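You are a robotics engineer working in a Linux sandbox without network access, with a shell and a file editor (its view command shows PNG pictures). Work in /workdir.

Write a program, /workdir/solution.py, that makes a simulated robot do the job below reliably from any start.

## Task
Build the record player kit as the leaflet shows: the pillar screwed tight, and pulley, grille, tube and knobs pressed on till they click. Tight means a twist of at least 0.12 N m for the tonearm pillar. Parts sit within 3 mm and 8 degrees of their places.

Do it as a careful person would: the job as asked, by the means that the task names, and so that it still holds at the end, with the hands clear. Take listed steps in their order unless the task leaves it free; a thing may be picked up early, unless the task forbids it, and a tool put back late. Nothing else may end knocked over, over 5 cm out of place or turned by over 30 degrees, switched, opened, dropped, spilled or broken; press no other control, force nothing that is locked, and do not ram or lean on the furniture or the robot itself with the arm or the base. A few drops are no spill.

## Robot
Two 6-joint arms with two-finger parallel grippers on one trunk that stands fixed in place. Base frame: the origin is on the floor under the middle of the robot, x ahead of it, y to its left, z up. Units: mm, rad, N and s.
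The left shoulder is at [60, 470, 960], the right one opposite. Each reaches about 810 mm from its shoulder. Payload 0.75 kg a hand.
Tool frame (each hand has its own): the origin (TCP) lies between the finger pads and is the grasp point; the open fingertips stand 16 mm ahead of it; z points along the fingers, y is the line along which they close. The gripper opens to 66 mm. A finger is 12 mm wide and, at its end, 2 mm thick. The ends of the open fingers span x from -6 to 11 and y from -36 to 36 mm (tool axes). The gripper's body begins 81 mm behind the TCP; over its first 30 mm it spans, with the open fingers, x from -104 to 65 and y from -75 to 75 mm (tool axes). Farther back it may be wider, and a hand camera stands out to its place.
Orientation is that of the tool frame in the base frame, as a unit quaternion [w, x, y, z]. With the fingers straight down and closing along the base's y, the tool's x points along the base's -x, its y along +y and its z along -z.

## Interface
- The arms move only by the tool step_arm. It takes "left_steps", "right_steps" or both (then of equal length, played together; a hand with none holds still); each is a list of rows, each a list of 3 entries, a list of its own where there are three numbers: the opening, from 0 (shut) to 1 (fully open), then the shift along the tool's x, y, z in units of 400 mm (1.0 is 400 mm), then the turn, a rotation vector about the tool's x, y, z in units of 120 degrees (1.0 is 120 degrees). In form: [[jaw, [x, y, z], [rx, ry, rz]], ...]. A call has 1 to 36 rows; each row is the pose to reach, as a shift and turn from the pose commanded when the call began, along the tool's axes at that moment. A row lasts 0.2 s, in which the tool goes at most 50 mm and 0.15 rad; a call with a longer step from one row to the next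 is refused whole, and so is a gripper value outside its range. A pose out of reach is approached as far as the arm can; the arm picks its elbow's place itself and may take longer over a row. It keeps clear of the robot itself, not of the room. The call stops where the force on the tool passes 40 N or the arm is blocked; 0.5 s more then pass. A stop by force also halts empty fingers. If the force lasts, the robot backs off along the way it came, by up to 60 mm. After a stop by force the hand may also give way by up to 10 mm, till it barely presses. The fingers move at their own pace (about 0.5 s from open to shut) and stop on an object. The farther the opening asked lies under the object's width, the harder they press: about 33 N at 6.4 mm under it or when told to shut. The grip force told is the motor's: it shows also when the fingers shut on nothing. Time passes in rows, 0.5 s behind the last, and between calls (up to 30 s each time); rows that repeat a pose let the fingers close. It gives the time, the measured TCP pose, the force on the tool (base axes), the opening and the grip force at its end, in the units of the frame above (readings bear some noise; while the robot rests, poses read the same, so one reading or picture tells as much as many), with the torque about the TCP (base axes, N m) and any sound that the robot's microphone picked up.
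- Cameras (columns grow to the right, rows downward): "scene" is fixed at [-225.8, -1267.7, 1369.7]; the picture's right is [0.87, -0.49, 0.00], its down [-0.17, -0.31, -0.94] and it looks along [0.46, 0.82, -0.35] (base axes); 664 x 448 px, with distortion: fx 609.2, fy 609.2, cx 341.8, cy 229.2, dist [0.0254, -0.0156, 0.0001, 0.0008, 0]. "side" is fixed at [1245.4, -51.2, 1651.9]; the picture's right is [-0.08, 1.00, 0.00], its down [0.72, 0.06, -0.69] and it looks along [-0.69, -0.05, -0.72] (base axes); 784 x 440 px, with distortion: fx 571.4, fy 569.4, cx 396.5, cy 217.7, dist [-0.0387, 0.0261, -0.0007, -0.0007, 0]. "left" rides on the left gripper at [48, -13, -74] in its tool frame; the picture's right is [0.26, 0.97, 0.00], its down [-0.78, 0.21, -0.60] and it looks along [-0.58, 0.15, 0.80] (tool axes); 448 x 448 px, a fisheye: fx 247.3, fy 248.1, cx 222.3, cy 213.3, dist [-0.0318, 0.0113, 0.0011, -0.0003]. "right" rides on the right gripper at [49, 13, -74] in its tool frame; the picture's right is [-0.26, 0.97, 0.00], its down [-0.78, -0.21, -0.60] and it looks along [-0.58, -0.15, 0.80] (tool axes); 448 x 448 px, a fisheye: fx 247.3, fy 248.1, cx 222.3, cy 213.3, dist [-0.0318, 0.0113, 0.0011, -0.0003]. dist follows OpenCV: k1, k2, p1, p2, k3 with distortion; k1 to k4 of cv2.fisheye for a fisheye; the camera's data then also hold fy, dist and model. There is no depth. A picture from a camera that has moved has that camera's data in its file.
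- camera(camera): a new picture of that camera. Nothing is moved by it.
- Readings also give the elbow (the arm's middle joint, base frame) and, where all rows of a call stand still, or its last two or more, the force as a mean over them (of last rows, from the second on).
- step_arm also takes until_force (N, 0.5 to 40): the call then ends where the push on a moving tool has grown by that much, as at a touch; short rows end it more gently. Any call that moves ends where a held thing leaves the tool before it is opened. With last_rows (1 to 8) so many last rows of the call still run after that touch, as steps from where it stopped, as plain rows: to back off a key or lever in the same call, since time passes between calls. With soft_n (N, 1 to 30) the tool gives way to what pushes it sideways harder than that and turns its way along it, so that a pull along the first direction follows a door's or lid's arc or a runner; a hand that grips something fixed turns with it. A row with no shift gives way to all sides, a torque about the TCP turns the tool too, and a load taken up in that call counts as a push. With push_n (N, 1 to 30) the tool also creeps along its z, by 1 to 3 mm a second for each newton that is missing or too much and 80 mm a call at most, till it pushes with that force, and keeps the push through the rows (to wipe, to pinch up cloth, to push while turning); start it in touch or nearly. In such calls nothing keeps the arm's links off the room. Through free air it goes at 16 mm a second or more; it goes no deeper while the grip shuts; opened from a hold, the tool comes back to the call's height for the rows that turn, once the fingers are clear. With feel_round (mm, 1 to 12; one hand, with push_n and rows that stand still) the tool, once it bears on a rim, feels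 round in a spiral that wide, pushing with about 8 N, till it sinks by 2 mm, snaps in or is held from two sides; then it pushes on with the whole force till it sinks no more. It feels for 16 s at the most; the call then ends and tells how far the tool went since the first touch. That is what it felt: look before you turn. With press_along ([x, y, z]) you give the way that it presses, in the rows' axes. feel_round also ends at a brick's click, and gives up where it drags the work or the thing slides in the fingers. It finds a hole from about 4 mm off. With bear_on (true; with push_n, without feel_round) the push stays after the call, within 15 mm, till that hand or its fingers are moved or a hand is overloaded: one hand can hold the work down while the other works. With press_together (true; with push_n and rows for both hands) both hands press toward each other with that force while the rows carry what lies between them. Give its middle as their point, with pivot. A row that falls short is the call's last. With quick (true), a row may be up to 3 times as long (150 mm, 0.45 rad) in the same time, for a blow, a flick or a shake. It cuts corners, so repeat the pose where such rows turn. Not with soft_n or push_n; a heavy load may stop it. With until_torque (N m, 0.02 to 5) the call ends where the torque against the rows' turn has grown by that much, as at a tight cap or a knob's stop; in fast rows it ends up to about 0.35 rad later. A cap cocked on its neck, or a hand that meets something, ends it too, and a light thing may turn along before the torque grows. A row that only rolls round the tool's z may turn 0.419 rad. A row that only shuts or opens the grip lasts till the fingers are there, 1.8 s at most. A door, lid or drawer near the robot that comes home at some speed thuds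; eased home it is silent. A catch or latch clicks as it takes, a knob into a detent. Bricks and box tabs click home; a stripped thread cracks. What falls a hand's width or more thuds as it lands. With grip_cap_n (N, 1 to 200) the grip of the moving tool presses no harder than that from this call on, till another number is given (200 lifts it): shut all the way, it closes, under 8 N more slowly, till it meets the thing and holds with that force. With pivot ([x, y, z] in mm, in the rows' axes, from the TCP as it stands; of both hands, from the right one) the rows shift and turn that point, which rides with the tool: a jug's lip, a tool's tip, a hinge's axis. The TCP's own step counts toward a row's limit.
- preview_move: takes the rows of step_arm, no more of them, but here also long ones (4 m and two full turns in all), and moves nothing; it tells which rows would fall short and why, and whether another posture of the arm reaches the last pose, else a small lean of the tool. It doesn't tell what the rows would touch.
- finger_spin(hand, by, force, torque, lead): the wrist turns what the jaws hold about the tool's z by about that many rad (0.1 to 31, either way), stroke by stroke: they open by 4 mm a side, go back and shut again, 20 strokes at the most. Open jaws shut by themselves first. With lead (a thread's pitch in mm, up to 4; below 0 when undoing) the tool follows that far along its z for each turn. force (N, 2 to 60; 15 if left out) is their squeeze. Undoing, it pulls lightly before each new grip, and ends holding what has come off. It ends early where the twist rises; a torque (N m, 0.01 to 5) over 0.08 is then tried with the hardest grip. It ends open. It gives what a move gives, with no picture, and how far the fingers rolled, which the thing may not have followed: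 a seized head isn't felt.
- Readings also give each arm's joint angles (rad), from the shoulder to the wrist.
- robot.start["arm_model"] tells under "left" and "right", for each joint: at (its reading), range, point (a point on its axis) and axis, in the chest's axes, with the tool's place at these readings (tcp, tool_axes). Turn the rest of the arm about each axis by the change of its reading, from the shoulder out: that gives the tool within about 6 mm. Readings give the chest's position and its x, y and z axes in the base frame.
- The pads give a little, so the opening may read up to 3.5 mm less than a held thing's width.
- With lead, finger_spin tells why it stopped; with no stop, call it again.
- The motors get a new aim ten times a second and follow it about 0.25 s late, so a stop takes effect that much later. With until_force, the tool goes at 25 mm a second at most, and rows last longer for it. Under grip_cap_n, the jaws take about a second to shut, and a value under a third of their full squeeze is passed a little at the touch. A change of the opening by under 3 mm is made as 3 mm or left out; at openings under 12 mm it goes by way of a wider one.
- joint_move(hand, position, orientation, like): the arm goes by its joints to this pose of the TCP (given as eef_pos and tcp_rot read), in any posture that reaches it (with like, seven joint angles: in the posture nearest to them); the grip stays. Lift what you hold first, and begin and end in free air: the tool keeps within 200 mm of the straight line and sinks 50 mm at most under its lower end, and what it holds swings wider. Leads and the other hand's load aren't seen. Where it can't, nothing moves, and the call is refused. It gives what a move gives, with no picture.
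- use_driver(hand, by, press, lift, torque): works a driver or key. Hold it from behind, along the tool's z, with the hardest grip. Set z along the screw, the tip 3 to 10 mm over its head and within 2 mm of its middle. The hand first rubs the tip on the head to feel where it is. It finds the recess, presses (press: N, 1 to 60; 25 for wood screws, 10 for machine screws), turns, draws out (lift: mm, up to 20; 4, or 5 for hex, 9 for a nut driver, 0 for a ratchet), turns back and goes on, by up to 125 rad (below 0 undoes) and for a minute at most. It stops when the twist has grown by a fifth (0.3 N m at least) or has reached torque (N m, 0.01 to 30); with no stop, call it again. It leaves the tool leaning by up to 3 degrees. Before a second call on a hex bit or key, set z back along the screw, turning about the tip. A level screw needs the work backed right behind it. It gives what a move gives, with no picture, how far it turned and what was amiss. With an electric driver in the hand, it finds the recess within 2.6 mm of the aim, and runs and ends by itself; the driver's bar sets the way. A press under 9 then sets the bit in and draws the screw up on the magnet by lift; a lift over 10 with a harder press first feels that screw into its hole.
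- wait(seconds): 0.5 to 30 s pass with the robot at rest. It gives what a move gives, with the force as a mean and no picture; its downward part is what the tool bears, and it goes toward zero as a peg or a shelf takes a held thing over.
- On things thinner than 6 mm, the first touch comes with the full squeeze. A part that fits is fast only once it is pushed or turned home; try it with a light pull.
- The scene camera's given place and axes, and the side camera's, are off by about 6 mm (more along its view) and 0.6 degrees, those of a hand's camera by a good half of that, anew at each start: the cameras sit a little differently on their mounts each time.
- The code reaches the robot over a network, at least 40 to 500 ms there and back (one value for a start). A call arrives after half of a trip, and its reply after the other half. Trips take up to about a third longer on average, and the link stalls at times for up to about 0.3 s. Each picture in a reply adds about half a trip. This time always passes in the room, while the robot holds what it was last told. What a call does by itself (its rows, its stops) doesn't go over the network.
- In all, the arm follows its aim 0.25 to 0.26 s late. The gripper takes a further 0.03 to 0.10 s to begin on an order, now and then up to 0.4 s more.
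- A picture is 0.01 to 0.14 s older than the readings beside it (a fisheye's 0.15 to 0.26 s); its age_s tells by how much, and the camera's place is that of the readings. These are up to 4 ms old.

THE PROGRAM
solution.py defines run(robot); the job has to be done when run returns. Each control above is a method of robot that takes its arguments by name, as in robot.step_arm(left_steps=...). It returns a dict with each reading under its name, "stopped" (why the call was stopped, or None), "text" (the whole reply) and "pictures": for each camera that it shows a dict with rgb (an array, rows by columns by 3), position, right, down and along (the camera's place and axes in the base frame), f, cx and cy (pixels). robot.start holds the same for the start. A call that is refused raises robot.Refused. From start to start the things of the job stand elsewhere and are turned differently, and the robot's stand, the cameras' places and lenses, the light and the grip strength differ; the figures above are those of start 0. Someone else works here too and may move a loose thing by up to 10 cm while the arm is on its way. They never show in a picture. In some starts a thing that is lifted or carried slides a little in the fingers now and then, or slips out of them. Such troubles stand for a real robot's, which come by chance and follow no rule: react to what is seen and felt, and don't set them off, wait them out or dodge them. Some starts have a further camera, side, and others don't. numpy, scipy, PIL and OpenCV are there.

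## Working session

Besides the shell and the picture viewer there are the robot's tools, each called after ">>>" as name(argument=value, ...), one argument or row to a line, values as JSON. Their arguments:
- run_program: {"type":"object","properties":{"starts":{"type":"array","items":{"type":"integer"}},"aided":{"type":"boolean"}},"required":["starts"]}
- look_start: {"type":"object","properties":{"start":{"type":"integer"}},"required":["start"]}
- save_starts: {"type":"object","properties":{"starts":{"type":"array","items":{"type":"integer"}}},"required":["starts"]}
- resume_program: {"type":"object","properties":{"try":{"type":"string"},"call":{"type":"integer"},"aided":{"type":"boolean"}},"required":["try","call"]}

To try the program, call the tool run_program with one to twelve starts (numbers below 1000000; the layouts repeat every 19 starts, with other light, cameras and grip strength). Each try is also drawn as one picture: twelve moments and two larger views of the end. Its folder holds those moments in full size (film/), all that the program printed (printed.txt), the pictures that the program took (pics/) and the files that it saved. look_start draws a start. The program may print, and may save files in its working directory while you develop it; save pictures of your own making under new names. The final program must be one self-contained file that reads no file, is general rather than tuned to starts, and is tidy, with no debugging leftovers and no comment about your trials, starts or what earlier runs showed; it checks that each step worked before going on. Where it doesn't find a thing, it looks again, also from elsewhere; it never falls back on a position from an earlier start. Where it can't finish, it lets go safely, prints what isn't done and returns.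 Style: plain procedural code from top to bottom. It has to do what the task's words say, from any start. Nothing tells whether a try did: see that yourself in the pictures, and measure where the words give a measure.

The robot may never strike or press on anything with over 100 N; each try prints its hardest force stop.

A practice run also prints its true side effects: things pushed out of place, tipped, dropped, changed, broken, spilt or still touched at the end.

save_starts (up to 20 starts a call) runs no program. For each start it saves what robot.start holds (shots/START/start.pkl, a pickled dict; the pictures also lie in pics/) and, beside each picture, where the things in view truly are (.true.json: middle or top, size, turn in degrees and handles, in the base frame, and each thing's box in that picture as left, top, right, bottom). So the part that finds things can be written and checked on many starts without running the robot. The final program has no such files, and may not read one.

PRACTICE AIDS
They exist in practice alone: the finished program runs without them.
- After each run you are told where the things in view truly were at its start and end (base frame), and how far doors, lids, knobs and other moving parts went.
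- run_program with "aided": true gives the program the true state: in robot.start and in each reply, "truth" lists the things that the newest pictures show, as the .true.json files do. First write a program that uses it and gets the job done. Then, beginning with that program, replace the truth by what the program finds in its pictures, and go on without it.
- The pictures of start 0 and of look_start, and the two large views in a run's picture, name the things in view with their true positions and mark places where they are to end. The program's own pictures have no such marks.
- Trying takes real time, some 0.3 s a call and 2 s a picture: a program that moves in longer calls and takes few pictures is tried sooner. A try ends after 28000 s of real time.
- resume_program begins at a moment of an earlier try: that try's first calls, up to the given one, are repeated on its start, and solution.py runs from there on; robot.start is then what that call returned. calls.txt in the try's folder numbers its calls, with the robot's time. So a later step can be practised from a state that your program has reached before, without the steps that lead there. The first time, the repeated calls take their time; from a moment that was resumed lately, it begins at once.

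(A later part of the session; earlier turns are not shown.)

```bash
cd /workdir && cat src/50_moving.py src/60_planning.py
```

```text
# ---------------------------------------------------------------- moving and looking

OVERHEAD = TABLE + 105    # no loose thing stands as high as this


def clearance(solids, tools, points, enough):
    """How near the points of each tool pose come to the solids, up to a distance that is enough."""
    cloud = transform(tools, points).reshape(-1, 3)
    least = np.full(len(cloud), float(enough))
    extents = dot(np.abs(solids["frame"][:, :3, :3]), solids["half"][:, None]) + enough
    lows, highs = solids["frame"][:, :3, 3] - extents, solids["frame"][:, :3, 3] + extents
    x, y, z = cloud.T.copy()
    for index in np.flatnonzero(np.all((lows < cloud.max(0, initial=-1e9)) & (highs > cloud.min(0, initial=1e9)), 1)):
        low, high = lows[index], highs[index]
        close = np.flatnonzero((z < high[2]) & (x > low[0]) & (x < high[0]) & (y > low[1]) & (y < high[1]))
        least[close] = np.minimum(least[close], gaps(solids[index:index + 1], cloud[close])[0])
    return least.reshape(len(tools), len(points)).min(1)


def carried_points(arm):
    """Points of the hand and of the part in it."""
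    held = [transform(arm["held pose"], shape_of(arm["held"])["hull"])] if arm["held"] else []
    return np.vstack([hand_points(max(arm["jaw"], arm["width"])), *held])


def swing(cell, hand, joints):
    """Go through free air to these joints, in an arch that is high enough."""
    arm = cell[hand]
    share = np.linspace(0, 1, 41)[:, None]
    rise = np.clip(np.sin(np.pi * share) * 1.4, 0, 1)
    onward = (1 - np.cos(np.pi * np.clip(1.3 * share - 0.15, 0, 1))) / 2
    points, solids = carried_points(arm), obstacles(cell)
    for lift in (0, 0.05, 0.1, 0.16, 0.24, 0.35):
        path = arm["joints"] + onward * (joints - arm["joints"]) + rise * lift * np.array([0, -1, 0, 0, 0.6, 0])
        tools = tool_at(arm, path)
        room = np.minimum(clearance(solids, tools, points, 30), transform(tools, points)[..., 2].min(1) - TABLE - 30)
        if np.all(room >= np.minimum(np.where(share[:, 0] < 0.5, room[0], room[-1]) - 2 + 25 * rise[:, 0] ** 2, 25)):
            break
    play(cell, hand, aims_along(arm, paced(path, 30 if arm["held"] else 45), afresh=True))
    if arm["astray"]:
        jump(cell, hand, joints)


def park(cell, hand):
    if not cell[hand]["parked"]:
        swing(cell, hand, park_joints(cell[hand]))
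    cell[hand]["parked"] = True


def travel(cell, hand, joints):
    """Go to these joints, with the other arm out of the way."""
    park(cell, OTHER[hand])
    cell[hand]["parked"] = False
    swing(cell, hand, joints)


def hold_still(cell, hand, rows, **options):
    play(cell, hand, [cell[hand]["aim"]] * rows, **options)


def look(cell, hand):
    """A new view from a hand's camera, taken once the arm is at rest."""
    arm = cell[hand]
    for _ in range(4):
        before = arm["read"]
        hold_still(cell, hand, 1)
        if length(arm["read"][:3, 3] - before[:3, 3]) < 1:
            break
    return make_view(arm, cell["robot"].camera(camera=hand)["pictures"][hand])


def viewpoints(cell, hand, places, distances):
    """Joints from which the camera may look at some places, the lines of sight, and which of these are free."""
    arm, count = cell[hand], 2500
    draw = cell["dice"].uniform
    tools = tool_pose(np.zeros(3), draw(-np.pi, np.pi, count), draw(0, 0.85, count), draw(-np.pi, np.pi, count))
    target = arm["mount"][:3, 3] + draw(*distances, (count, 1)) * [-0.25, 0, 0.97]
    tools[:, :3, 3] = cell["dice"].choice(places, count) - dot(tools[:, :3, :3], target[:, None])
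    joints, points = joints_for(arm, tools), hand_points(JAW_OPEN)
    good = within_limits(joints) & (joints[:, 2] > 0.5) & (transform(tools, points)[..., 2].min(1) > OVERHEAD)
    good[good] = clearance(obstacles(cell), tools[good], points, 30) > 25
    cameras = tools[good] @ arm["mount"]
    pixels = lens(arm["open view"], transform(inverse(cameras), places))
    return joints[good], cameras[:, None, :3, 3] - places, sample(cv2.erode(arm["open view"]["free"], np.ones((41, 41)), borderValue=0), pixels)


def visit(cell, hand, stations):
    """Look from each of these sets of joints, the nearest first, with the fingers open."""
    arm, stations = cell[hand], list(stations)
    arm["jaw"] = JAW_OPEN
    while stations:
        travel(cell, hand, stations.pop(np.argmin([length((joints - arm["joints"]) * [2, 2, 1, 1, 1, 1]) for joints in stations])))
        yield look(cell, hand)


def look_over(cell, hand, places, count, sides=ring_round(2 * UP, 1)):
    """Views that together show these places closely and from these sides."""
    joints, sights, free = viewpoints(cell, hand, places, (150, 300))
    solids, centre = obstacles(cell), places.mean(0, keepdims=True)
    screened = hidden(solids[gaps(solids, centre)[:, 0] > 2], centre + sights.mean(1), centre.repeat(len(joints), 0))
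    worth = np.maximum(unit(sights) @ unit(sides).T, 0) ** 8 * (free * (200 / length(sights)) ** 2 / (1 + screened[:, None]))[..., None]
    chosen = []
    for _ in range(min(count, len(joints))):
        way = length(joints[:, None] - np.vstack([cell[hand]["joints"], joints[chosen]])).min(1)
        gain = (np.sqrt(worth + worth[chosen].sum(0)) - np.sqrt(worth[chosen].sum(0))).sum((1, 2))
        chosen.append((gain / (10 + way)).argmax())
    return list(visit(cell, hand, joints[chosen]))


def calibrate(cell, hand):
    """Find the plinth, look at it in very different postures, and solve for the arm's errors."""
    arm = cell[hand]
    side = np.sign(arm["shoulder"][1, 3])
    for x, y, spin in ((480, 110, 0.0), (430, 50, 0.6), (510, 200, -0.6), (380, 160, 0.0)):
        arm["open view"] = next(visit(cell, hand, [joints_for(arm, tool_pose([x, y * side, 1040], -0.7 * side, 0.35, spin))]))
        if learn_from(cell, arm["open view"]):
            break
    else:
        raise Setback("the plinth doesn't show")
    joints = viewpoints(cell, hand, transform(cell["poses"]["plinth"], 40 * level(np.arange(6.0))), (200, 320))[0]
    joints, chosen = joints[np.abs(joints[:, 5]) < 2], [arm["joints"]]
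    for _ in range(6):
        chosen.append(joints[length((joints[:, None] - np.array(chosen)) * [2, 1, 1, 1, 2, 0.6]).min(1).argmax()])
    for view in visit(cell, hand, chosen[1:]):
        learn_from(cell, view)
    steady = np.median([view["rgb"] for view in cell["views"] if view["hand"] == hand], 0)
    fingers = dict(view, rgb=steady, pose=HERE, free=np.ones_like(view["free"]))
    arm["fingertips"] = refine([fingers], fingertip_shape(), inverse(arm["mount"]), stiffness(0.004, 3), reaches=(10, 6, 3, 2, 1.5))[0]
    solve_calibration(cell)


def nearest_hand(cell, place):
    return min(HANDS, key=lambda hand: length(place - cell[hand]["shoulder"][:3, 3]))


def active_hand(cell, place):
    """The hand that is at work, or else the one nearer to a place."""
    return next((hand for hand in HANDS if not cell[hand]["parked"]), nearest_hand(cell, place))


def reachable_field(cell, hand):
    """Places all over the part of the table that a hand can work on."""
    places = FIELD[::8, ::8].reshape(-1, 3)
    return places[length(places - cell[hand]["shoulder"][:3, 3]) < 790]


def survey(cell):
    """Calibrate both arms, look over the table, and find everything on it."""
    poses = cell["poses"]
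    for hand, side in zip(HANDS, (1, -1)):
        calibrate(cell, hand)
        places, tray = reachable_field(cell, hand), hand + " tray"
        places = places[(places[:, 0] > 320) & (gaps(obstacles(cell, ("left tray",)), places).min(0) > 0)]
        for view in look_over(cell, hand, places, 5):
            learn_from(cell, view)
        poses[tray] = find_furniture(cell, tray, cell["views"], (550, poses["plinth"][1, 3] + 310 * side, TABLE + TRAY_HEIGHT))
        poses["leaflet"] = find_furniture(cell, "leaflet", cell["views"], (730, poses["plinth"][1, 3], TABLE))
        for view in look_over(cell, hand, places[gaps(placed(SHAPES[tray]["solids"], poses[tray]), places)[0] < 70], 9):
            learn_from(cell, view)
    for name in ("left tray", "right tray", "leaflet"):
        poses[name] = find_furniture(cell, name, cell["views"], poses[name][:3, 3])
    for name in SEARCH_ORDER:
        spot(cell, name, cell["views"])
    cell["views"].clear()


def examine(cell, name, pose, views):
    """Look closely at what seems to be a part, and at the hub and the pillar broadside. Gives its score and pose."""
    place = middle(name, pose)
    sides = ring_round(0 * UP, 1) @ pose[:3, :3].T if name in TWO_ENDED else ring_round(1.2 * UP, 1)
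    views = best_views(views, place, radius_of(name), 2) + look_over(cell, nearest_hand(cell, place), ring_round(place, radius_of(name)), 3, sides)
    poses = [pose, find_at(cell, name, views, place)[1]]
    return polish(cell, name, views, best_of(cell, name, views, [pose for pose in poses if pose is not None])[1])


def spot(cell, name, views):
    """Note where some views show a part, if they do."""
    score, pose = find(cell, name, views)
    if score > EXPECTED and (score < CLEAR or name in TWO_ENDED):
        score, pose = examine(cell, name, pose, views)
    if score > LIKELY:
        cell["poses"][name] = flipped(name, pose) if KIT[name]["reversible"] and pose[2, 2] < 0 else pose


# ---------------------------------------------------------------- planning grasps

PINCH_DEPTHS = {7: 0, 11.5: 0.15, 14: 0.7, 15.5: 2}     # tool z at which a part may be pinched, and how poor that is
SPARE = 9.0                                              # by how much the fingers open beyond a part's width
STANDOFF = 45.0                                          # how far the tool stands back before it reaches for a part
REGRASP = 2.5                                            # what it costs to put a part down and take it anew
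TOP_HEAVY = ("hub", "rest", "pillar", "cartridge", "tube")    # parts that don't stand upright on the table


def spins_of(name, seated=False):
    """The turns about its own axis that make no difference to a part."""
    count = 24 if KIT[name]["round"] or (seated and name == "platter") else 1 if name == "tonearm" else 2
    return turn("z", np.arange(count) * 2 * np.pi / count)


def levelled(name, pose):
    """The same pose of a round part, spun so that its y is level."""
    return pose @ turn("z", heading(pose[2, :2])) if KIT[name]["round"] else pose


def holds_of(name):
    """The ways to hold a part: the tool's poses in its frame, the widths, and how poor each way is."""
    pitches, solids, found = turn("y", np.pi - np.radians(np.arange(-180, 180, 7.5))), shape_of(name)["solids"], []
    for (frame, width), (depth, cost) in itertools.product(KIT[name]["grips"], PINCH_DEPTHS.items()):
        holds = frame @ pitches @ shift(-0.5 if name == "pillar" else -PINCH[0], 0, -depth)
        if name == "platter":
            holds = holds[(holds[:, 2, 2] < -0.75) & (depth < 13)]
        else:
            holds = holds[clearance(solids, holds, hand_points(width + 2), 1) > 0]
        cost += 0.1 * (frame is not KIT[name]["grips"][0][0]) + 1.5 * (width < 10)
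        found += [(hold, width, cost) for hold in holds]
    return map(np.array, zip(*found))


def awkwardness(cell, hand, tools, widths, without):
    """How awkward each tool pose is with the fingers round a width; infinite where it is out of reach or blocked.
    The open fingers may rest on the floor."""
    arm, solids = cell[hand], obstacles(cell, without)
    floors, costs = solids["half"][:, 0] == 150, np.full(tools.shape[:-2], np.inf)
    for width in np.unique(widths):
        good = (tools[..., 2, 2] < -0.45) & (widths == width)
        for back in (0, STANDOFF):
            good[good] = within_limits(joints_for(arm, tools[good] @ shift(0, 0, -back)))
        poses, joints = tools[good], joints_for(arm, tools[good])
        spread, tips = hand_points(min(width + SPARE, JAW_OPEN)), finger_sections(np.array([15.9, 8]), width).reshape(-1, 3)
        spread_height, tip_height, body_height = (
            np.minimum(clearance(solids[floors], poses, points, 12), transform(poses, points)[..., 2].min(1) - TABLE)
            for points in (spread[spread[:, 2] > 0], tips, spread[spread[:, 2] < -35]))
        room = np.minimum.reduce([clearance(solids[~floors], poses, np.vstack([spread, tips]), 6), body_height - 4,
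                                  clearance(solids[~floors], poses, spread[spread[:, 2] < -60], 14) - 8])
        costs[good] = (np.where((room > -1) & (tip_height > -0.3), 3 * (1 - room / 6) ** 2, np.inf)
                       + 0.3 * np.maximum(1.5 - spread_height, 0) + np.arccos(-poses[:, 2, 2].clip(-1, 1)) ** 2
                       + 2 * np.maximum(0.6 - joints[:, 2], 0) + np.maximum(0.6 - joints[:, 4], 0) + 0.005 * joints[:, 5] ** 4
                       + 6 * np.maximum(joints[:, 1] - 1.1, 0))
    return costs


def skewed_width(width, skew):
    """How wide a part is for fingers that meet it askew."""
    return np.minimum(width / np.cos(skew) + 14 * abs(np.tan(skew)), JAW_OPEN - SPARE)


def grasp_costs(cell, hand, name, pose, holds, widths, skew=0.0):
    """The tool poses that take a part in each hold, by hold and spin, and their costs."""
    pinches = levelled(name, pose) @ spins_of(name) @ holds[:, None] @ shift(*PINCH)
    tools = make_pose((turn("z", skew) @ pinches)[..., :3, :3], pinches[..., :3, 3]) @ shift(*-PINCH)
    return tools, awkwardness(cell, hand, tools, skewed_width(widths, skew)[:, None], (name,))


def seat_of(cell, name):
    return cell["poses"][KIT[name]["parent"]] @ KIT[name]["seat"]


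def seating_costs(cell, hand, name, holds, widths):
    """The tool poses that seat a part in each hold, by hold and spin, and their costs. The camera should look
    along the way in, and the part may be let go before the last bit of that way."""
    seat, kit = seat_of(cell, name), KIT[name]
    seats, outward = seat @ spins_of(name, seated=True), seat[:3, 2]
    tools = (np.vstack([seats, flipped(name, seats)]) if kit["reversible"] else seats) @ holds[:, None]
    stations = [min(kit["depth"] - 6.5, 7)] if outward[2] > 0.5 else [0, 25, 50]
    costs = np.max([awkwardness(cell, hand, offset(tools, gap * outward), widths[:, None], (name,)) for gap in stations], 0)
    slant = np.arccos(unit(tools[..., :3, :3] @ cell[hand]["mount"][:3, 3]) @ outward)
    if name == "cartridge":    # the other hand needs room to hold the tonearm down
        hub = cell["poses"]["tonearm"][:3, 3]
        toward_helper = unit((cell[OTHER[hand]]["shoulder"][:3, 3] - hub) * [1, 1, 0])
        costs += np.maximum(((tools @ shift(-20, 0, -110))[..., :3, 3] - hub) @ toward_helper - 30, 0) ** 2 / 1500
    return tools, costs + (2 if outward[2] > 0.5 else 0.3) * np.maximum(slant - 0.6, 0) ** 2


def free_place(cell, hands, name):
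    """A place on a free patch of the table, well within the reach of these hands."""
    places = FIELD[::4, ::4].reshape(-1, 3)
    places = places[over_table(cell, places, 130)]
    away = np.max([length((places - cell[hand]["shoulder"][:3, 3])[:, :2]) for hand in hands], 0)
    room = np.minimum(gaps(obstacles(cell, (name,)), places).min(0), 110)
    return places[(room - np.abs(away - 430) / 4 - np.maximum(away - 660, 0)).argmax()]


def staging_poses(cell, hands, name):
    """Poses in which a part may be put down for these hands."""
    tilts = [tilt for tilt in KIT[name]["tilts"] if tilt > 0 or name not in TOP_HEAVY]
    poses = [turn("z", yaw) @ turn("y", tilt) for tilt in tilts
             for yaw in spaced(0, 2 * np.pi, 0.8 if np.sin(tilt) > 0.1 or not KIT[name]["round"] else 7)]
    return set_down(name, np.array(poses), free_place(cell, hands, name), TABLE)


def plan_route(cell, name, holds, widths, poor, left):
    """For each hand the cost that is left from each hold to the seat if stops may lie on the way, and these stops.
    A stop is a pose on the table with the cost that is left from there."""
    poses = np.vstack([staging_poses(cell, hands, name) for hands in (HANDS[:1], HANDS[1:], HANDS)])
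    grasps = {hand: np.array([grasp_costs(cell, hand, name, pose, holds, widths)[1].min(1) for pose in poses]) for hand in HANDS}
    for _ in range(3):
        onward = REGRASP + np.min([grasps[hand] + poor + left[hand] for hand in HANDS], (0, 2))
        left = {hand: np.minimum(left[hand], (grasps[hand] + onward[:, None]).min(0)) for hand in HANDS}
    return left, list(zip(poses, onward))


def best_grasp(cell, name, holds, widths, onward):
    """The best way to take a part from where it lies, given each hand's costs from each hold onward. A part
    that allows no proper grasp is met askew, so that it turns as the fingers shut."""
    for skews in ((0,), (-0.35, 0.35, -0.7, 0.7, -1, 1)):
        ways = list(itertools.product(HANDS, skews))
        tools, costs = map(np.array, zip(*[grasp_costs(cell, hand, name, cell["poses"][name], holds, widths, skew) for hand, skew in ways]))
        costs += np.array([onward[hand] + 2 * abs(skew) for hand, skew in ways])[..., None]
        way, hold, spin = np.unravel_index(costs.argmin(), costs.shape)
        if np.isfinite(costs.min()):
            break
    hand, skew = ways[way]
    return {"hand": hand, "tool": tools[way, hold, spin], "hold": holds[hold], "width": widths[hold],
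            "span": skewed_width(widths[hold], skew), "cost": costs.min(), "stops": []}


def plan_pick(cell, name):
    """The best way to take a part so that it gets to its seat, straight away or by way of stops."""
    holds, widths, poor = holds_of(name)
    left = {hand: seating_costs(cell, hand, name, holds, widths)[1].min(1) for hand in HANDS}
    plan = best_grasp(cell, name, holds, widths, {hand: poor + left[hand] for hand in HANDS})
    if plan["cost"] > REGRASP + 1 or plan["span"] > plan["width"]:
        left, stops = plan_route(cell, name, holds, widths, poor, left)
        plan = dict(best_grasp(cell, name, holds, widths, {hand: poor + left[hand] for hand in HANDS}), stops=stops)
    return plan


def plan_put(cell, hand, stops):
    """The pose in which to leave the held part, and whether that is its seat or only a stop on the way."""
    arm = cell[hand]
    name, holds, widths = arm["held"], inverse(arm["held pose"])[None], np.array([arm["grip"]])
    ways = [seating_costs(cell, hand, name, holds, widths)]
    for pose, onward in stops:
        tools, costs = grasp_costs(cell, hand, name, pose, holds, widths)
        ways.append((tools, costs + onward))
    best = np.argmin([costs.min() for _, costs in ways])
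    tools, costs = ways[best]
    if np.isinf(costs.min()):
        raise Setback(f"the {name} can't reach its seat as it is held")
    return tools[0, costs.argmin()] @ arm["held pose"], best == 0


def plan_way(cell):
    """Poses through which to slide the plinth so that the hands reach the seats from above, and the parts in that way."""
    poses, plinth = cell["poses"], cell["poses"]["plinth"]
    rim = np.vstack([outline(150, 110, 16, 8)[0] - drop * UP for drop in (5, 20, 36)])
    seats = {"plinth": plinth}
    for name, kit in KIT.items():
        seats[name] = seats[kit["parent"]] @ kit["seat"]
    needs = [(name, nearest_hand(cell, poses.get(name, seats[name])[:3, 3]), 530, 0.01) for name in KIT]
    needs += [("pillar", hand, 620, 0.05) for hand in HANDS] + [("pillar", nearest_hand(cell, seats["pillar"][:3, 3]), 550, 0.2)]
    goals = (FIELD[15:80:3, 90:210:4].reshape(-1, 3) - plinth[:3, 3]) * [1, 1, 0]
    strain = length(goals) / 10 + sum(weight * np.maximum(length((goals + (seats[name] - cell[hand]["shoulder"])[:3, 3])[:, :2]) - easy, 0) ** 2
                                      for name, hand, easy, weight in needs)
    solids = obstacles(cell, ("plinth", *KIT))
    least = min(clearance(solids, plinth[None], rim, 14)[0] - 2, 12)
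    for goal, bend in itertools.product(goals[np.argsort(strain)], (0, 0.5, -0.2)):
        corners = np.array([0 * UP, goal * [0.5, bend / 2, 0], goal * [1, bend, 0], goal])
        path = offset(plinth, np.vstack([corners[:1]] + [np.linspace(start, end, int(np.ceil(length(end - start) / 30)) + 1)[1:]
                                                         for start, end in zip(corners, corners[1:])]))
        if clearance(solids, path[-1:], rim, 14)[0] > 12 and clearance(solids, path, rim, 14).min() > least:
            rooms = {name: clearance(placed(shape_of(name)["solids"], poses[name]), path, rim, 14) for name in KIT if name in poses}
            return path, [name for name, room in rooms.items() if room.min() < min(room[0] - 2, 8)]
    return plinth[None], []


def plan_slide(cell, stands):
    """The hand that slides the plinth, its tool's pose in the plinth's frame, and as many of the plinth's poses as it reaches."""
    motor, bush = in_hole("motor")[:3, 3], in_hole("bush")[:3, 3]
    leans, spins, rolls = np.reshape(np.meshgrid(np.arange(-0.9, 0.91, 0.1), [0, np.pi], np.arange(-0.3, 0.31, 0.06)), (3, -1))
    holds = tool_pose(0.47 * motor + 0.53 * bush - 4 * UP, heading(bush - motor) + np.pi / 2, leans, spins, rolls) @ shift(*-PINCH)
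    costs = np.array([awkwardness(cell, hand, stands[:, None] @ holds, np.array([44]), ("plinth",)) for hand in HANDS])
    costs = np.maximum.accumulate(costs, 1) + 10 * rolls ** 2 - 0.25 * np.arange(len(stands))[:, None]
    if np.isinf(costs.min()):
        raise Setback("the plinth's holes are out of reach")
    side, last, hold = np.unravel_index(costs.argmin(), costs.shape)
    return HANDS[side], holds[hold], stands[:last + 1]
```

```bash
cd /workdir && cat src/70_handling.py
```

```text
# ---------------------------------------------------------------- keeping track of the work

def assembly(cell, without=None):
    """The shape of the plinth with the parts on it."""
    return join(SHAPES["plinth"], *[moved(shape_of(name), place) for name, place in cell["fitted"].items() if name != without])


def forget(cell, name):
    """Drop what is known of a part and of those that sit on it."""
    if name in cell["poses"]:
        cell["last seen"][name] = middle(name, cell["poses"].pop(name))
    cell["fitted"].pop(name, None)
    cell["done"].discard(name)
    for other in [other for other in cell["fitted"] if KIT[other]["parent"] == name]:
        forget(cell, other)


def set_plinth(cell, pose):
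    plinth = on_table(*pose[:2, 3], heading(pose[:3, 0]))
    cell["poses"].update({name: plinth @ place for name, place in cell["fitted"].items()}, plinth=plinth)


def held_solids(arm):
    return placed(shape_of(arm["held"])["solids"], arm["tool"] @ arm["held pose"]) if arm["held"] else NO_SOLIDS


def track_plinth(cell, view):
    """The pose in which a view shows the plinth, which may have been moved, or None if it doesn't show it."""
    shape, blockers = assembly(cell), np.concatenate([held_solids(cell[view["hand"]]), SHAPES["robot"]["solids"]])
    best, seen = LIKELY, None
    for guess in plinth_guesses(cell, view):
        pose = refine([view], shape, guess, stiffness([0.004, 0.004, 0.05], [10, 10, 2]), blockers, (14, 8, 5, 3, 2, 1.5))[0]
        score = agreement([view], shape, pose, blockers)
        if score > best:
            best, seen = 1.15 * score, pose
        if score > SURE:
            break
    if seen is not None:
        set_plinth(cell, seen)
    return seen


def locate_plinth(cell, hand):
    """Look for the plinth, from elsewhere if it doesn't show from where the hand is."""
    view = look(cell, hand)
    for _ in range(4):
        if track_plinth(cell, view) is not None:
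            return
        view = look_over(cell, hand, ring_round(cell["poses"]["plinth"][:3, 3], 150), 1, level(cell["dice"].uniform(0, 7, 1)) + 2 * UP)[0]
    raise Setback("the plinth doesn't show")


def approach(cell, hand, tool):
    """Go to a place above a tool pose on the plinth and look. Gives that pose as this hand must take it."""
    arm, hold = cell[hand], inverse(cell["poses"]["plinth"]) @ tool
    arm["jaw"] = JAW_OPEN
    travel(cell, hand, joints_for(arm, offset(tool, STANDOFF * UP)))
    plinth = track_plinth(cell, look(cell, hand))
    if plinth is None or length((plinth @ hold - tool)[:3, 3]) > 15:
        raise Setback("the plinth is not where it was")
    return plinth @ hold


# ---------------------------------------------------------------- sliding the plinth

PLINTH_DRAG = 11.0


def slide_plinth(cell, stands):
    """Draw the empty plinth through these poses by the web between two of its holes."""
    hand, hold, stands = plan_slide(cell, stands)
    arm, poses = cell[hand], cell["poses"]
    tool = approach(cell, hand, poses["plinth"] @ hold)
    arm["jaw"] = 53
    reach_in(cell, hand, tool)
    hold = inverse(poses["plinth"]) @ arm["tool"]
    for start, end in zip(stands, stands[1:]):
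        push = PLINTH_DRAG * unit(end[:3, 3] - start[:3, 3]) + 2 * UP
        if length(push - arm["push"]) > 2:
            set_push(cell, hand, push)
        if arm["width"] < 28 or not glide(cell, hand, end @ hold, 15):
            break
        set_plinth(cell, arm["tool"] @ inverse(hold))
    set_push(cell, hand, 0 * UP)
    set_jaw(cell, hand, 53)
    back_off(cell, hand, 70)
    locate_plinth(cell, hand)


# ---------------------------------------------------------------- handling parts

CLOSE_UP = (12, 8, 5, 3, 2)    # how far from their expected places the edges of a near part are sought, in pixels
CHAMFER = 0.6                  # how far off the outline of a near part may seem for the light on its chamfers


def set_jaw(cell, hand, opening):
    cell[hand]["jaw"] = opening
    hold_still(cell, hand, 2)


def set_push(cell, hand, push):
    """Let the tool push with this force from where it is."""
    arm = cell[hand]
    arm["push"], arm["way"] = push, np.zeros(6)
    return play(cell, hand, np.linspace(arm["aim"], arm["joints"] + sag(arm, arm["joints"]), 3)[1:])


def reach_in(cell, hand, tool):
    """Bring the tool to a pose along its fingers, and shut them."""
    glide(cell, hand, tool @ shift(0, 0, -24), afresh=True)
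    steer(cell, hand, tool, PINCH, tool[:3, 2], 5, 4.5)
    set_jaw(cell, hand, 0)


def back_off(cell, hand, distance):
    arm = cell[hand]
    glide(cell, hand, arm["tool"] @ shift(0, 0, -distance), 15)
    if arm["astray"]:
        jump(cell, hand, arm["joints"])


def pick_up(cell, name, plan):
    """Look closely at a part and take it as planned."""
    hand, shape, expected = plan["hand"], shape_of(name), cell["poses"][name]
    arm = cell[hand]
    if np.isinf(plan["cost"]):
        forget(cell, name)
        raise Setback(f"the {name} can't be taken as it lies")
    arm["jaw"] = JAW_OPEN
    travel(cell, hand, joints_for(arm, plan["tool"] @ shift(0, 0, -STANDOFF)))
    view = look(cell, hand)
    others = near(obstacles(cell, (name, *TRAYS)), middle(name, expected), 120)
    seen = refine([view], shape, expected, gliding(name, expected, 0.008, 1.5), others, CLOSE_UP, CHAMFER)[0]
    forget(cell, name)
    if agreement([view], shape, seen, others) < EXPECTED:
        raise Setback(f"the {name} is not where it was")
    arm["jaw"] = plan["span"] + SPARE
    reach_in(cell, hand, seen @ inverse(expected) @ plan["tool"])
    if not plan["width"] - 4.5 < arm["width"] < plan["span"] + 3:
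        let_go(cell, hand)
        raise Setback(f"the fingers missed the {name}")
    arm["held"], arm["held pose"], arm["grip"] = name, inverse(plan["hold"]), plan["width"]
    cell["searches"][name] = cell["pressed"][name] = 0
    glide(cell, hand, offset(arm["tool"], 40 * UP), 12, afresh=True)


def let_go(cell, hand):
    arm = cell[hand]
    arm["held"] = None
    set_jaw(cell, hand, arm["width"] + SPARE + 1)
    back_off(cell, hand, STANDOFF)


def sight_held(cell, view):
    """Correct where the held part lies in the hand; the tilt of a short part shows only from its side."""
    arm = cell[view["hand"]]
    shape, pose = shape_of(arm["held"]), arm["held pose"]
    pinch = shift(*-PINCH) @ pose
    lever = np.kron(np.eye(2), pinch[:3, :3])
    lever[3:, :3] = np.cross(pinch[:3, 3], pinch[:3, :3].T).T
    broadside = length(np.cross(unit(arm["mount"][:3, 3] - PINCH), pose[:3, 2]))
    swing = 0.01 + 0.1 * broadside ** 4 + 0.03 * (radius_of(arm["held"]) > 28)
    trust = lever.T @ stiffness([0.004, swing, 0.004], [1.5, 0.4, 1.5]) @ lever
    seen = refine([view], shape, view["tool"] @ pose, trust, NO_SOLIDS, CLOSE_UP, CHAMFER)[0]
    arm["held pose"] = inverse(view["tool"]) @ seen


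def put_down(cell, hand, pose):
    """Lay the held part on the table."""
    arm = cell[hand]
    name = arm["held"]
    travel(cell, hand, joints_for(arm, offset(pose @ inverse(arm["held pose"]), 40 * UP)))
    sight_held(cell, look(cell, hand))
    tool = pose @ inverse(arm["held pose"])
    glide(cell, hand, offset(tool, 20 * UP), 14, afresh=True)
    steer(cell, hand, offset(tool, -4 * UP), PINCH, -UP, 3.5, 2.5)
    let_go(cell, hand)
    cell["poses"][name] = pose


def put_aside(cell, hand):
    """Lay the held part on a free patch of the table, at rest if its hold allows that. It has to be looked for then."""
    arm = cell[hand]
    name, arm["grip"] = arm["held"], arm["width"]
    resting = (staging_poses(cell, (hand,), name)[:, None] @ spins_of(name)).reshape(-1, 4, 4)
    as_held = set_down(name, turn("z", spaced(-np.pi, np.pi, 0.3)) @ arm["tool"] @ arm["held pose"], free_place(cell, (hand,), name), TABLE)
    poses = np.vstack([as_held, resting])
    costs = awkwardness(cell, hand, offset(poses @ inverse(arm["held pose"]), 3 * UP), np.array([arm["grip"]]), ())
    costs[:len(as_held)] += 3
    put_down(cell, hand, poses[costs.argmin()])
    forget(cell, name)


def peek_pose(cell, hand, tool, spot):
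    """The tool pose nearest to a given one from which the camera sees a spot past the fingers and the held part."""
    arm = cell[hand]
    view = dict(arm["open view"], joints=arm["joints"], width=arm["width"])
    place_view(arm, view)
    tools = offset(tool, (np.arange(0, 110, 10)[:, None, None] * level(np.arange(16) * np.pi / 8)).reshape(-1, 3))
    tools = tools[within_limits(joints_for(arm, tools)) & (clearance(obstacles(cell), tools, carried_points(arm), 12) > 10)]
    for peek in tools:
        points = transform(arm["tool"] @ inverse(peek), ring_round(spot, 14))
        if sample(view["free"], project(view, points)).all() and not hidden(held_solids(arm), view["pose"][:3, 3], points).any():
            return peek
    return tool


# ---------------------------------------------------------------- fitting parts

TIGHT = 0.21    # N m as read: the twist that is asked for and the wrist's own friction


def lead_in(cell, hand, goal, axis):
    """Edge the held part toward its goal, and feel round for the way in where it bears on a rim. Tells whether it went in."""
    arm, kit = cell[hand], KIT[cell[hand]["held"]]
    depth, point, tool = kit["depth"], arm["held pose"][:3, 3], goal @ inverse(arm["held pose"])
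    short = depth - 5.5 + steer(cell, hand, offset(tool, (5.5 - depth) * axis), point, axis, 1.8, 2.5)
    print("entry", transform(arm["tool"], point) - goal[:3, 3] + depth * axis, cell["reply"][hand + "_ft_force"])
    sunk = 0.0
    if short > depth - 4.8:
        hold_still(cell, hand, 2, push_n=4, feel_round=4, press_along=(axis @ arm["read"][:3, :3]).tolist())
        jump(cell, hand, arm["joints"])
        sunk = short - (goal[:3, 3] - transform(arm["tool"], point)) @ axis
        print("felt", transform(arm["tool"], point) - goal[:3, 3] + depth * axis, cell["reply"][hand + "_ft_force"])
        if short - sunk > depth - (4 if sunk < 2 else 1.5):
            return False
    beyond = -1 if kit["parent"] == "tonearm" else 3
    short = steer(cell, hand, offset(arm["tool"], (short - sunk + beyond) * axis), point, axis, 3.5, 5) - beyond
    print("left", transform(arm["tool"], point) - goal[:3, 3], cell["reply"][hand + "_ft_force"])
    return axis[2] < -0.5 or short < 6


def pressing_costs(cell, hand, name, opening):
    """Tool poses that set the fingertips on top of a part, and their costs."""
    body = placed(shape_of(name)["solids"], cell["poses"][name])[-1 if name == "tube" else 0]
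    spot = body["frame"][:3, 3] + body["frame"][:3, 2] * np.sign(body["frame"][2, 2]) * body["half"][2]
    bearings, leans, spins = np.reshape(np.meshgrid(spaced(0, 2 * np.pi, 0.3), np.arange(0, 0.9, 0.12), np.arange(4) * np.pi / 2), (3, -1))
    tools = tool_pose(spot, bearings, leans, spins) @ shift(*-FINGERTIP)
    return tools, (awkwardness(cell, hand, tools, np.array([opening]), (name,)) + joints_for(cell[hand], tools)[:, 1] + 3 * leans ** 2
                   + opening * np.abs(tools[:, 2, 1]) / 2 + 3 * np.abs(tools[:, :2, 0] @ body["frame"][:2, 2]))


def touch(cell, hand, tool, opening):
    """Lower the fingertips onto a part on the plinth."""
    tool = approach(cell, hand, tool)
    set_jaw(cell, hand, opening)
    glide(cell, hand, offset(tool, 15 * UP), afresh=True)
    steer(cell, hand, offset(tool, -10 * UP), FINGERTIP, -UP, 3.5, 4)


def hold_down(cell, hand, tool):
    """Let the other hand bear on the tonearm's hub, so that this one can press at a tool pose without tipping the tonearm."""
    helper = OTHER[hand]
    tools, costs = pressing_costs(cell, helper, "tonearm", 0)
    busy = np.concatenate([placed(SHAPES["hand"]["solids"], offset(tool, rise * UP)) for rise in (0, 50)])
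    touch(cell, helper, tools[(costs + (50 - clearance(busy, tools, hand_points(JAW_OPEN), 50)) ** 2 / 300).argmin()], 0)
    set_push(cell, helper, -20 * UP)
    cell["poses"]["hand"], cell[helper]["parked"] = cell[helper]["tool"], True


def ease_off(cell):
    """Take back each hand that presses on something."""
    cell["poses"].pop("hand", None)
    for hand in sorted(HANDS, key=lambda hand: cell[hand]["parked"]):
        if cell[hand]["push"].any():
            set_push(cell, hand, 0 * UP)
            back_off(cell, hand, STANDOFF)
            cell[hand]["parked"] = False


def press(cell, name):
    """Press with the fingertips on a part that stands in its seat, harder and harder till it clicks."""
    opening = 0 if KIT[name]["click"] else min(1.1 * shape_of(name)["solids"]["half"][0, 0], 24)
    hands = [hand for hand in HANDS if not cell[hand]["push"].any()]
    tools, costs = map(np.array, zip(*[pressing_costs(cell, hand, name, opening) for hand in hands]))
    side, best = np.unravel_index(costs.argmin(), costs.shape)
    hand, arm, tool = hands[side], cell[hands[side]], tools[side, best]
    if name == "cartridge" and len(hands) == 2:
        hold_down(cell, hand, tool)
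    clicks, lowest = cell["clicks"], transform(tool, FINGERTIP)[2] - seat_error(cell, name)[1] - 6
    touch(cell, hand, tool, opening)
    for force in range(12, 56, 4):
        going = set_push(cell, hand, -force * UP)
        if not going or cell["clicks"] > clicks or arm["load"] > 31 or transform(arm["tool"], FINGERTIP)[2] < lowest:
            break
    print("pressed", force, transform(arm["tool"], FINGERTIP) - transform(tool, FINGERTIP), cell["reply"][hand + "_ft_force"])
    cell["fast"][name] |= cell["clicks"] > clicks
    ease_off(cell)


def roll(cell, hand, angle):
    """Turn the tool about its fingers. Gives the twist that it then meets."""
    arm = cell[hand]
    play(cell, hand, np.linspace(arm["aim"], arm["aim"] + angle * np.eye(6)[5], int(abs(angle) / 0.4) + 2)[1:])
    return arm["twist"]


def screw_tight(cell, name):
    """Take a part that stands in its threaded hole from straight above, and turn it stroke by stroke. It is run down
    in a light grip, which slips harmlessly, and tried in a hard one. It is tight when it resists twice in a row."""
    grip, width = KIT[name]["grips"][0]
    tool = tool_pose((seat_of(cell, name) @ grip)[:3, 3] + 3 * UP)
    hand = nearest_hand(cell, tool[:3, 3])
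    arm, twists = cell[hand], [0, 0]
    tool = approach(cell, hand, tool @ turn("z", -2.6 - joints_for(arm, tool)[5]))
    while len(twists) < 10 and min(twists[-2:]) < TIGHT:
        arm["jaw"] = width + SPARE
        hold_still(cell, hand, 2, grip_cap_n=18)
        roll(cell, hand, -2.8 - arm["joints"][5])
        reach_in(cell, hand, tool)
        roll(cell, hand, 4.7)
        hold_still(cell, hand, 2, grip_cap_n=200)
        tries = [roll(cell, hand, 0.06) for _ in range(6) if arm["twist"] < 0.45]
        twists.append(np.median(tries[-3:] + [arm["twist"]]))
        print(tries, to_twist(inverse(tool) @ arm["tool"])[3:])
    cell["fast"][name] = min(twists[-2:]) >= TIGHT
    let_go(cell, hand)


def sight_seat(cell, view, plinth):
    """Where a view shows the held part's seat, given where it shows the plinth. The tonearm swings, so it is fitted anew."""
    arm = cell[view["hand"]]
    kit = KIT[arm["held"]]
    parent = plinth @ cell["fitted"].get(kit["parent"], HERE)
    if kit["parent"] == "tonearm":
        parent = refine([view], SHAPES["tonearm"], parent, stiffness([0.002, 0.01, 0.04], [1, 1, 0.2]), held_solids(arm), CLOSE_UP)[0]
        cell["fitted"]["tonearm"] = inverse(plinth) @ parent
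    return parent @ kit["seat"]


def put_in(cell, hand, pose):
    """Lead the held part into its seat, trying round it if need be, and let go."""
    arm = cell[hand]
    name, clicks = arm["held"], cell["clicks"]
    kit, seat = KIT[name], seat_of(cell, name)
    spin = inverse(seat) @ pose
    far, close = shift(0, 0, kit["depth"] + np.array([28, 11])) @ spin
    travel(cell, hand, joints_for(arm, peek_pose(cell, hand, seat @ far @ inverse(arm["held pose"]), seat[:3, 3])))
    view = look(cell, hand)
    plinth = track_plinth(cell, view)
    if plinth is None or length((seat_of(cell, name) - seat)[:3, 3]) > 15:
        raise Setback("the plinth is not where it was")
    sight_held(cell, view)
    seat = sight_seat(cell, view, plinth)
    travel(cell, hand, joints_for(arm, seat @ far @ inverse(arm["held pose"])))
    for attempt in range(4):
        glide(cell, hand, seat @ close @ inverse(arm["held pose"]), 14, afresh=True)
        view = look(cell, hand)
        sight_held(cell, view)
        plinth = refine([view], assembly(cell), plinth, stiffness(0.002, 0.6), held_solids(arm))[0]
        seat = sight_seat(cell, view, plinth)
        if lead_in(cell, hand, seat @ shift(*1.2 * np.sqrt(attempt) * level(2.4 * attempt)) @ spin, -seat[:3, 2]):
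            cell["fast"][name] = cell["clicks"] > clicks
            let_go(cell, hand)
            cell["fitted"][name] = inverse(plinth) @ seat @ spin
            set_plinth(cell, plinth)
            return
        glide(cell, hand, seat @ far @ inverse(arm["held pose"]), 14, afresh=True)
    raise Setback(f"the {name} doesn't go in")


def inspect(cell, name):
    """Look at a part on the plinth from several sides and note its pose, or forget it if the part isn't there."""
    shape, poses, views = shape_of(name), cell["poses"], []
    centre = middle(name, poses[name])
    for view in look_over(cell, active_hand(cell, centre), ring_round(centre, radius_of(name)), 3, ring_round(UP, 1)):
        plinth = track_plinth(cell, view)
        if plinth is not None:
            views.append(dict(view, pose=inverse(plinth) @ view["pose"]))
    if not views:
        raise Setback("the plinth is not where it was")
    others, outward = assembly(cell, name)["solids"], (inverse(poses["plinth"]) @ seat_of(cell, name))[:3, 2]
    place = offset(cell["fitted"][name], -seat_error(cell, name)[1] * outward)
    fits = [refine(views, shape, offset(place, proud * outward), stiffness(0.04, 2), others, slack=0.3)[0]
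            for proud in np.arange(0, KIT[name]["depth"] + 3, 4)]
    scores = [agreement(views, shape, fit, others) for fit in fits]
    cell["fitted"][name] = fits[np.argmax(scores)]
    set_plinth(cell, poses["plinth"])
    cell["unchecked"].discard(name)
    if max(scores) < EXPECTED:
        forget(cell, name)


def seat_error(cell, name):
    """How far a part lies beside its seat and stands out of it, and how much it leans."""
    pose = inverse(seat_of(cell, name)) @ cell["poses"][name]
    miss = middle(name, pose) - middle(name, HERE)
    return length(miss[:2]), miss[2], np.arccos(min(abs(pose[2, 2]) if KIT[name]["reversible"] else pose[2, 2], 1))
```

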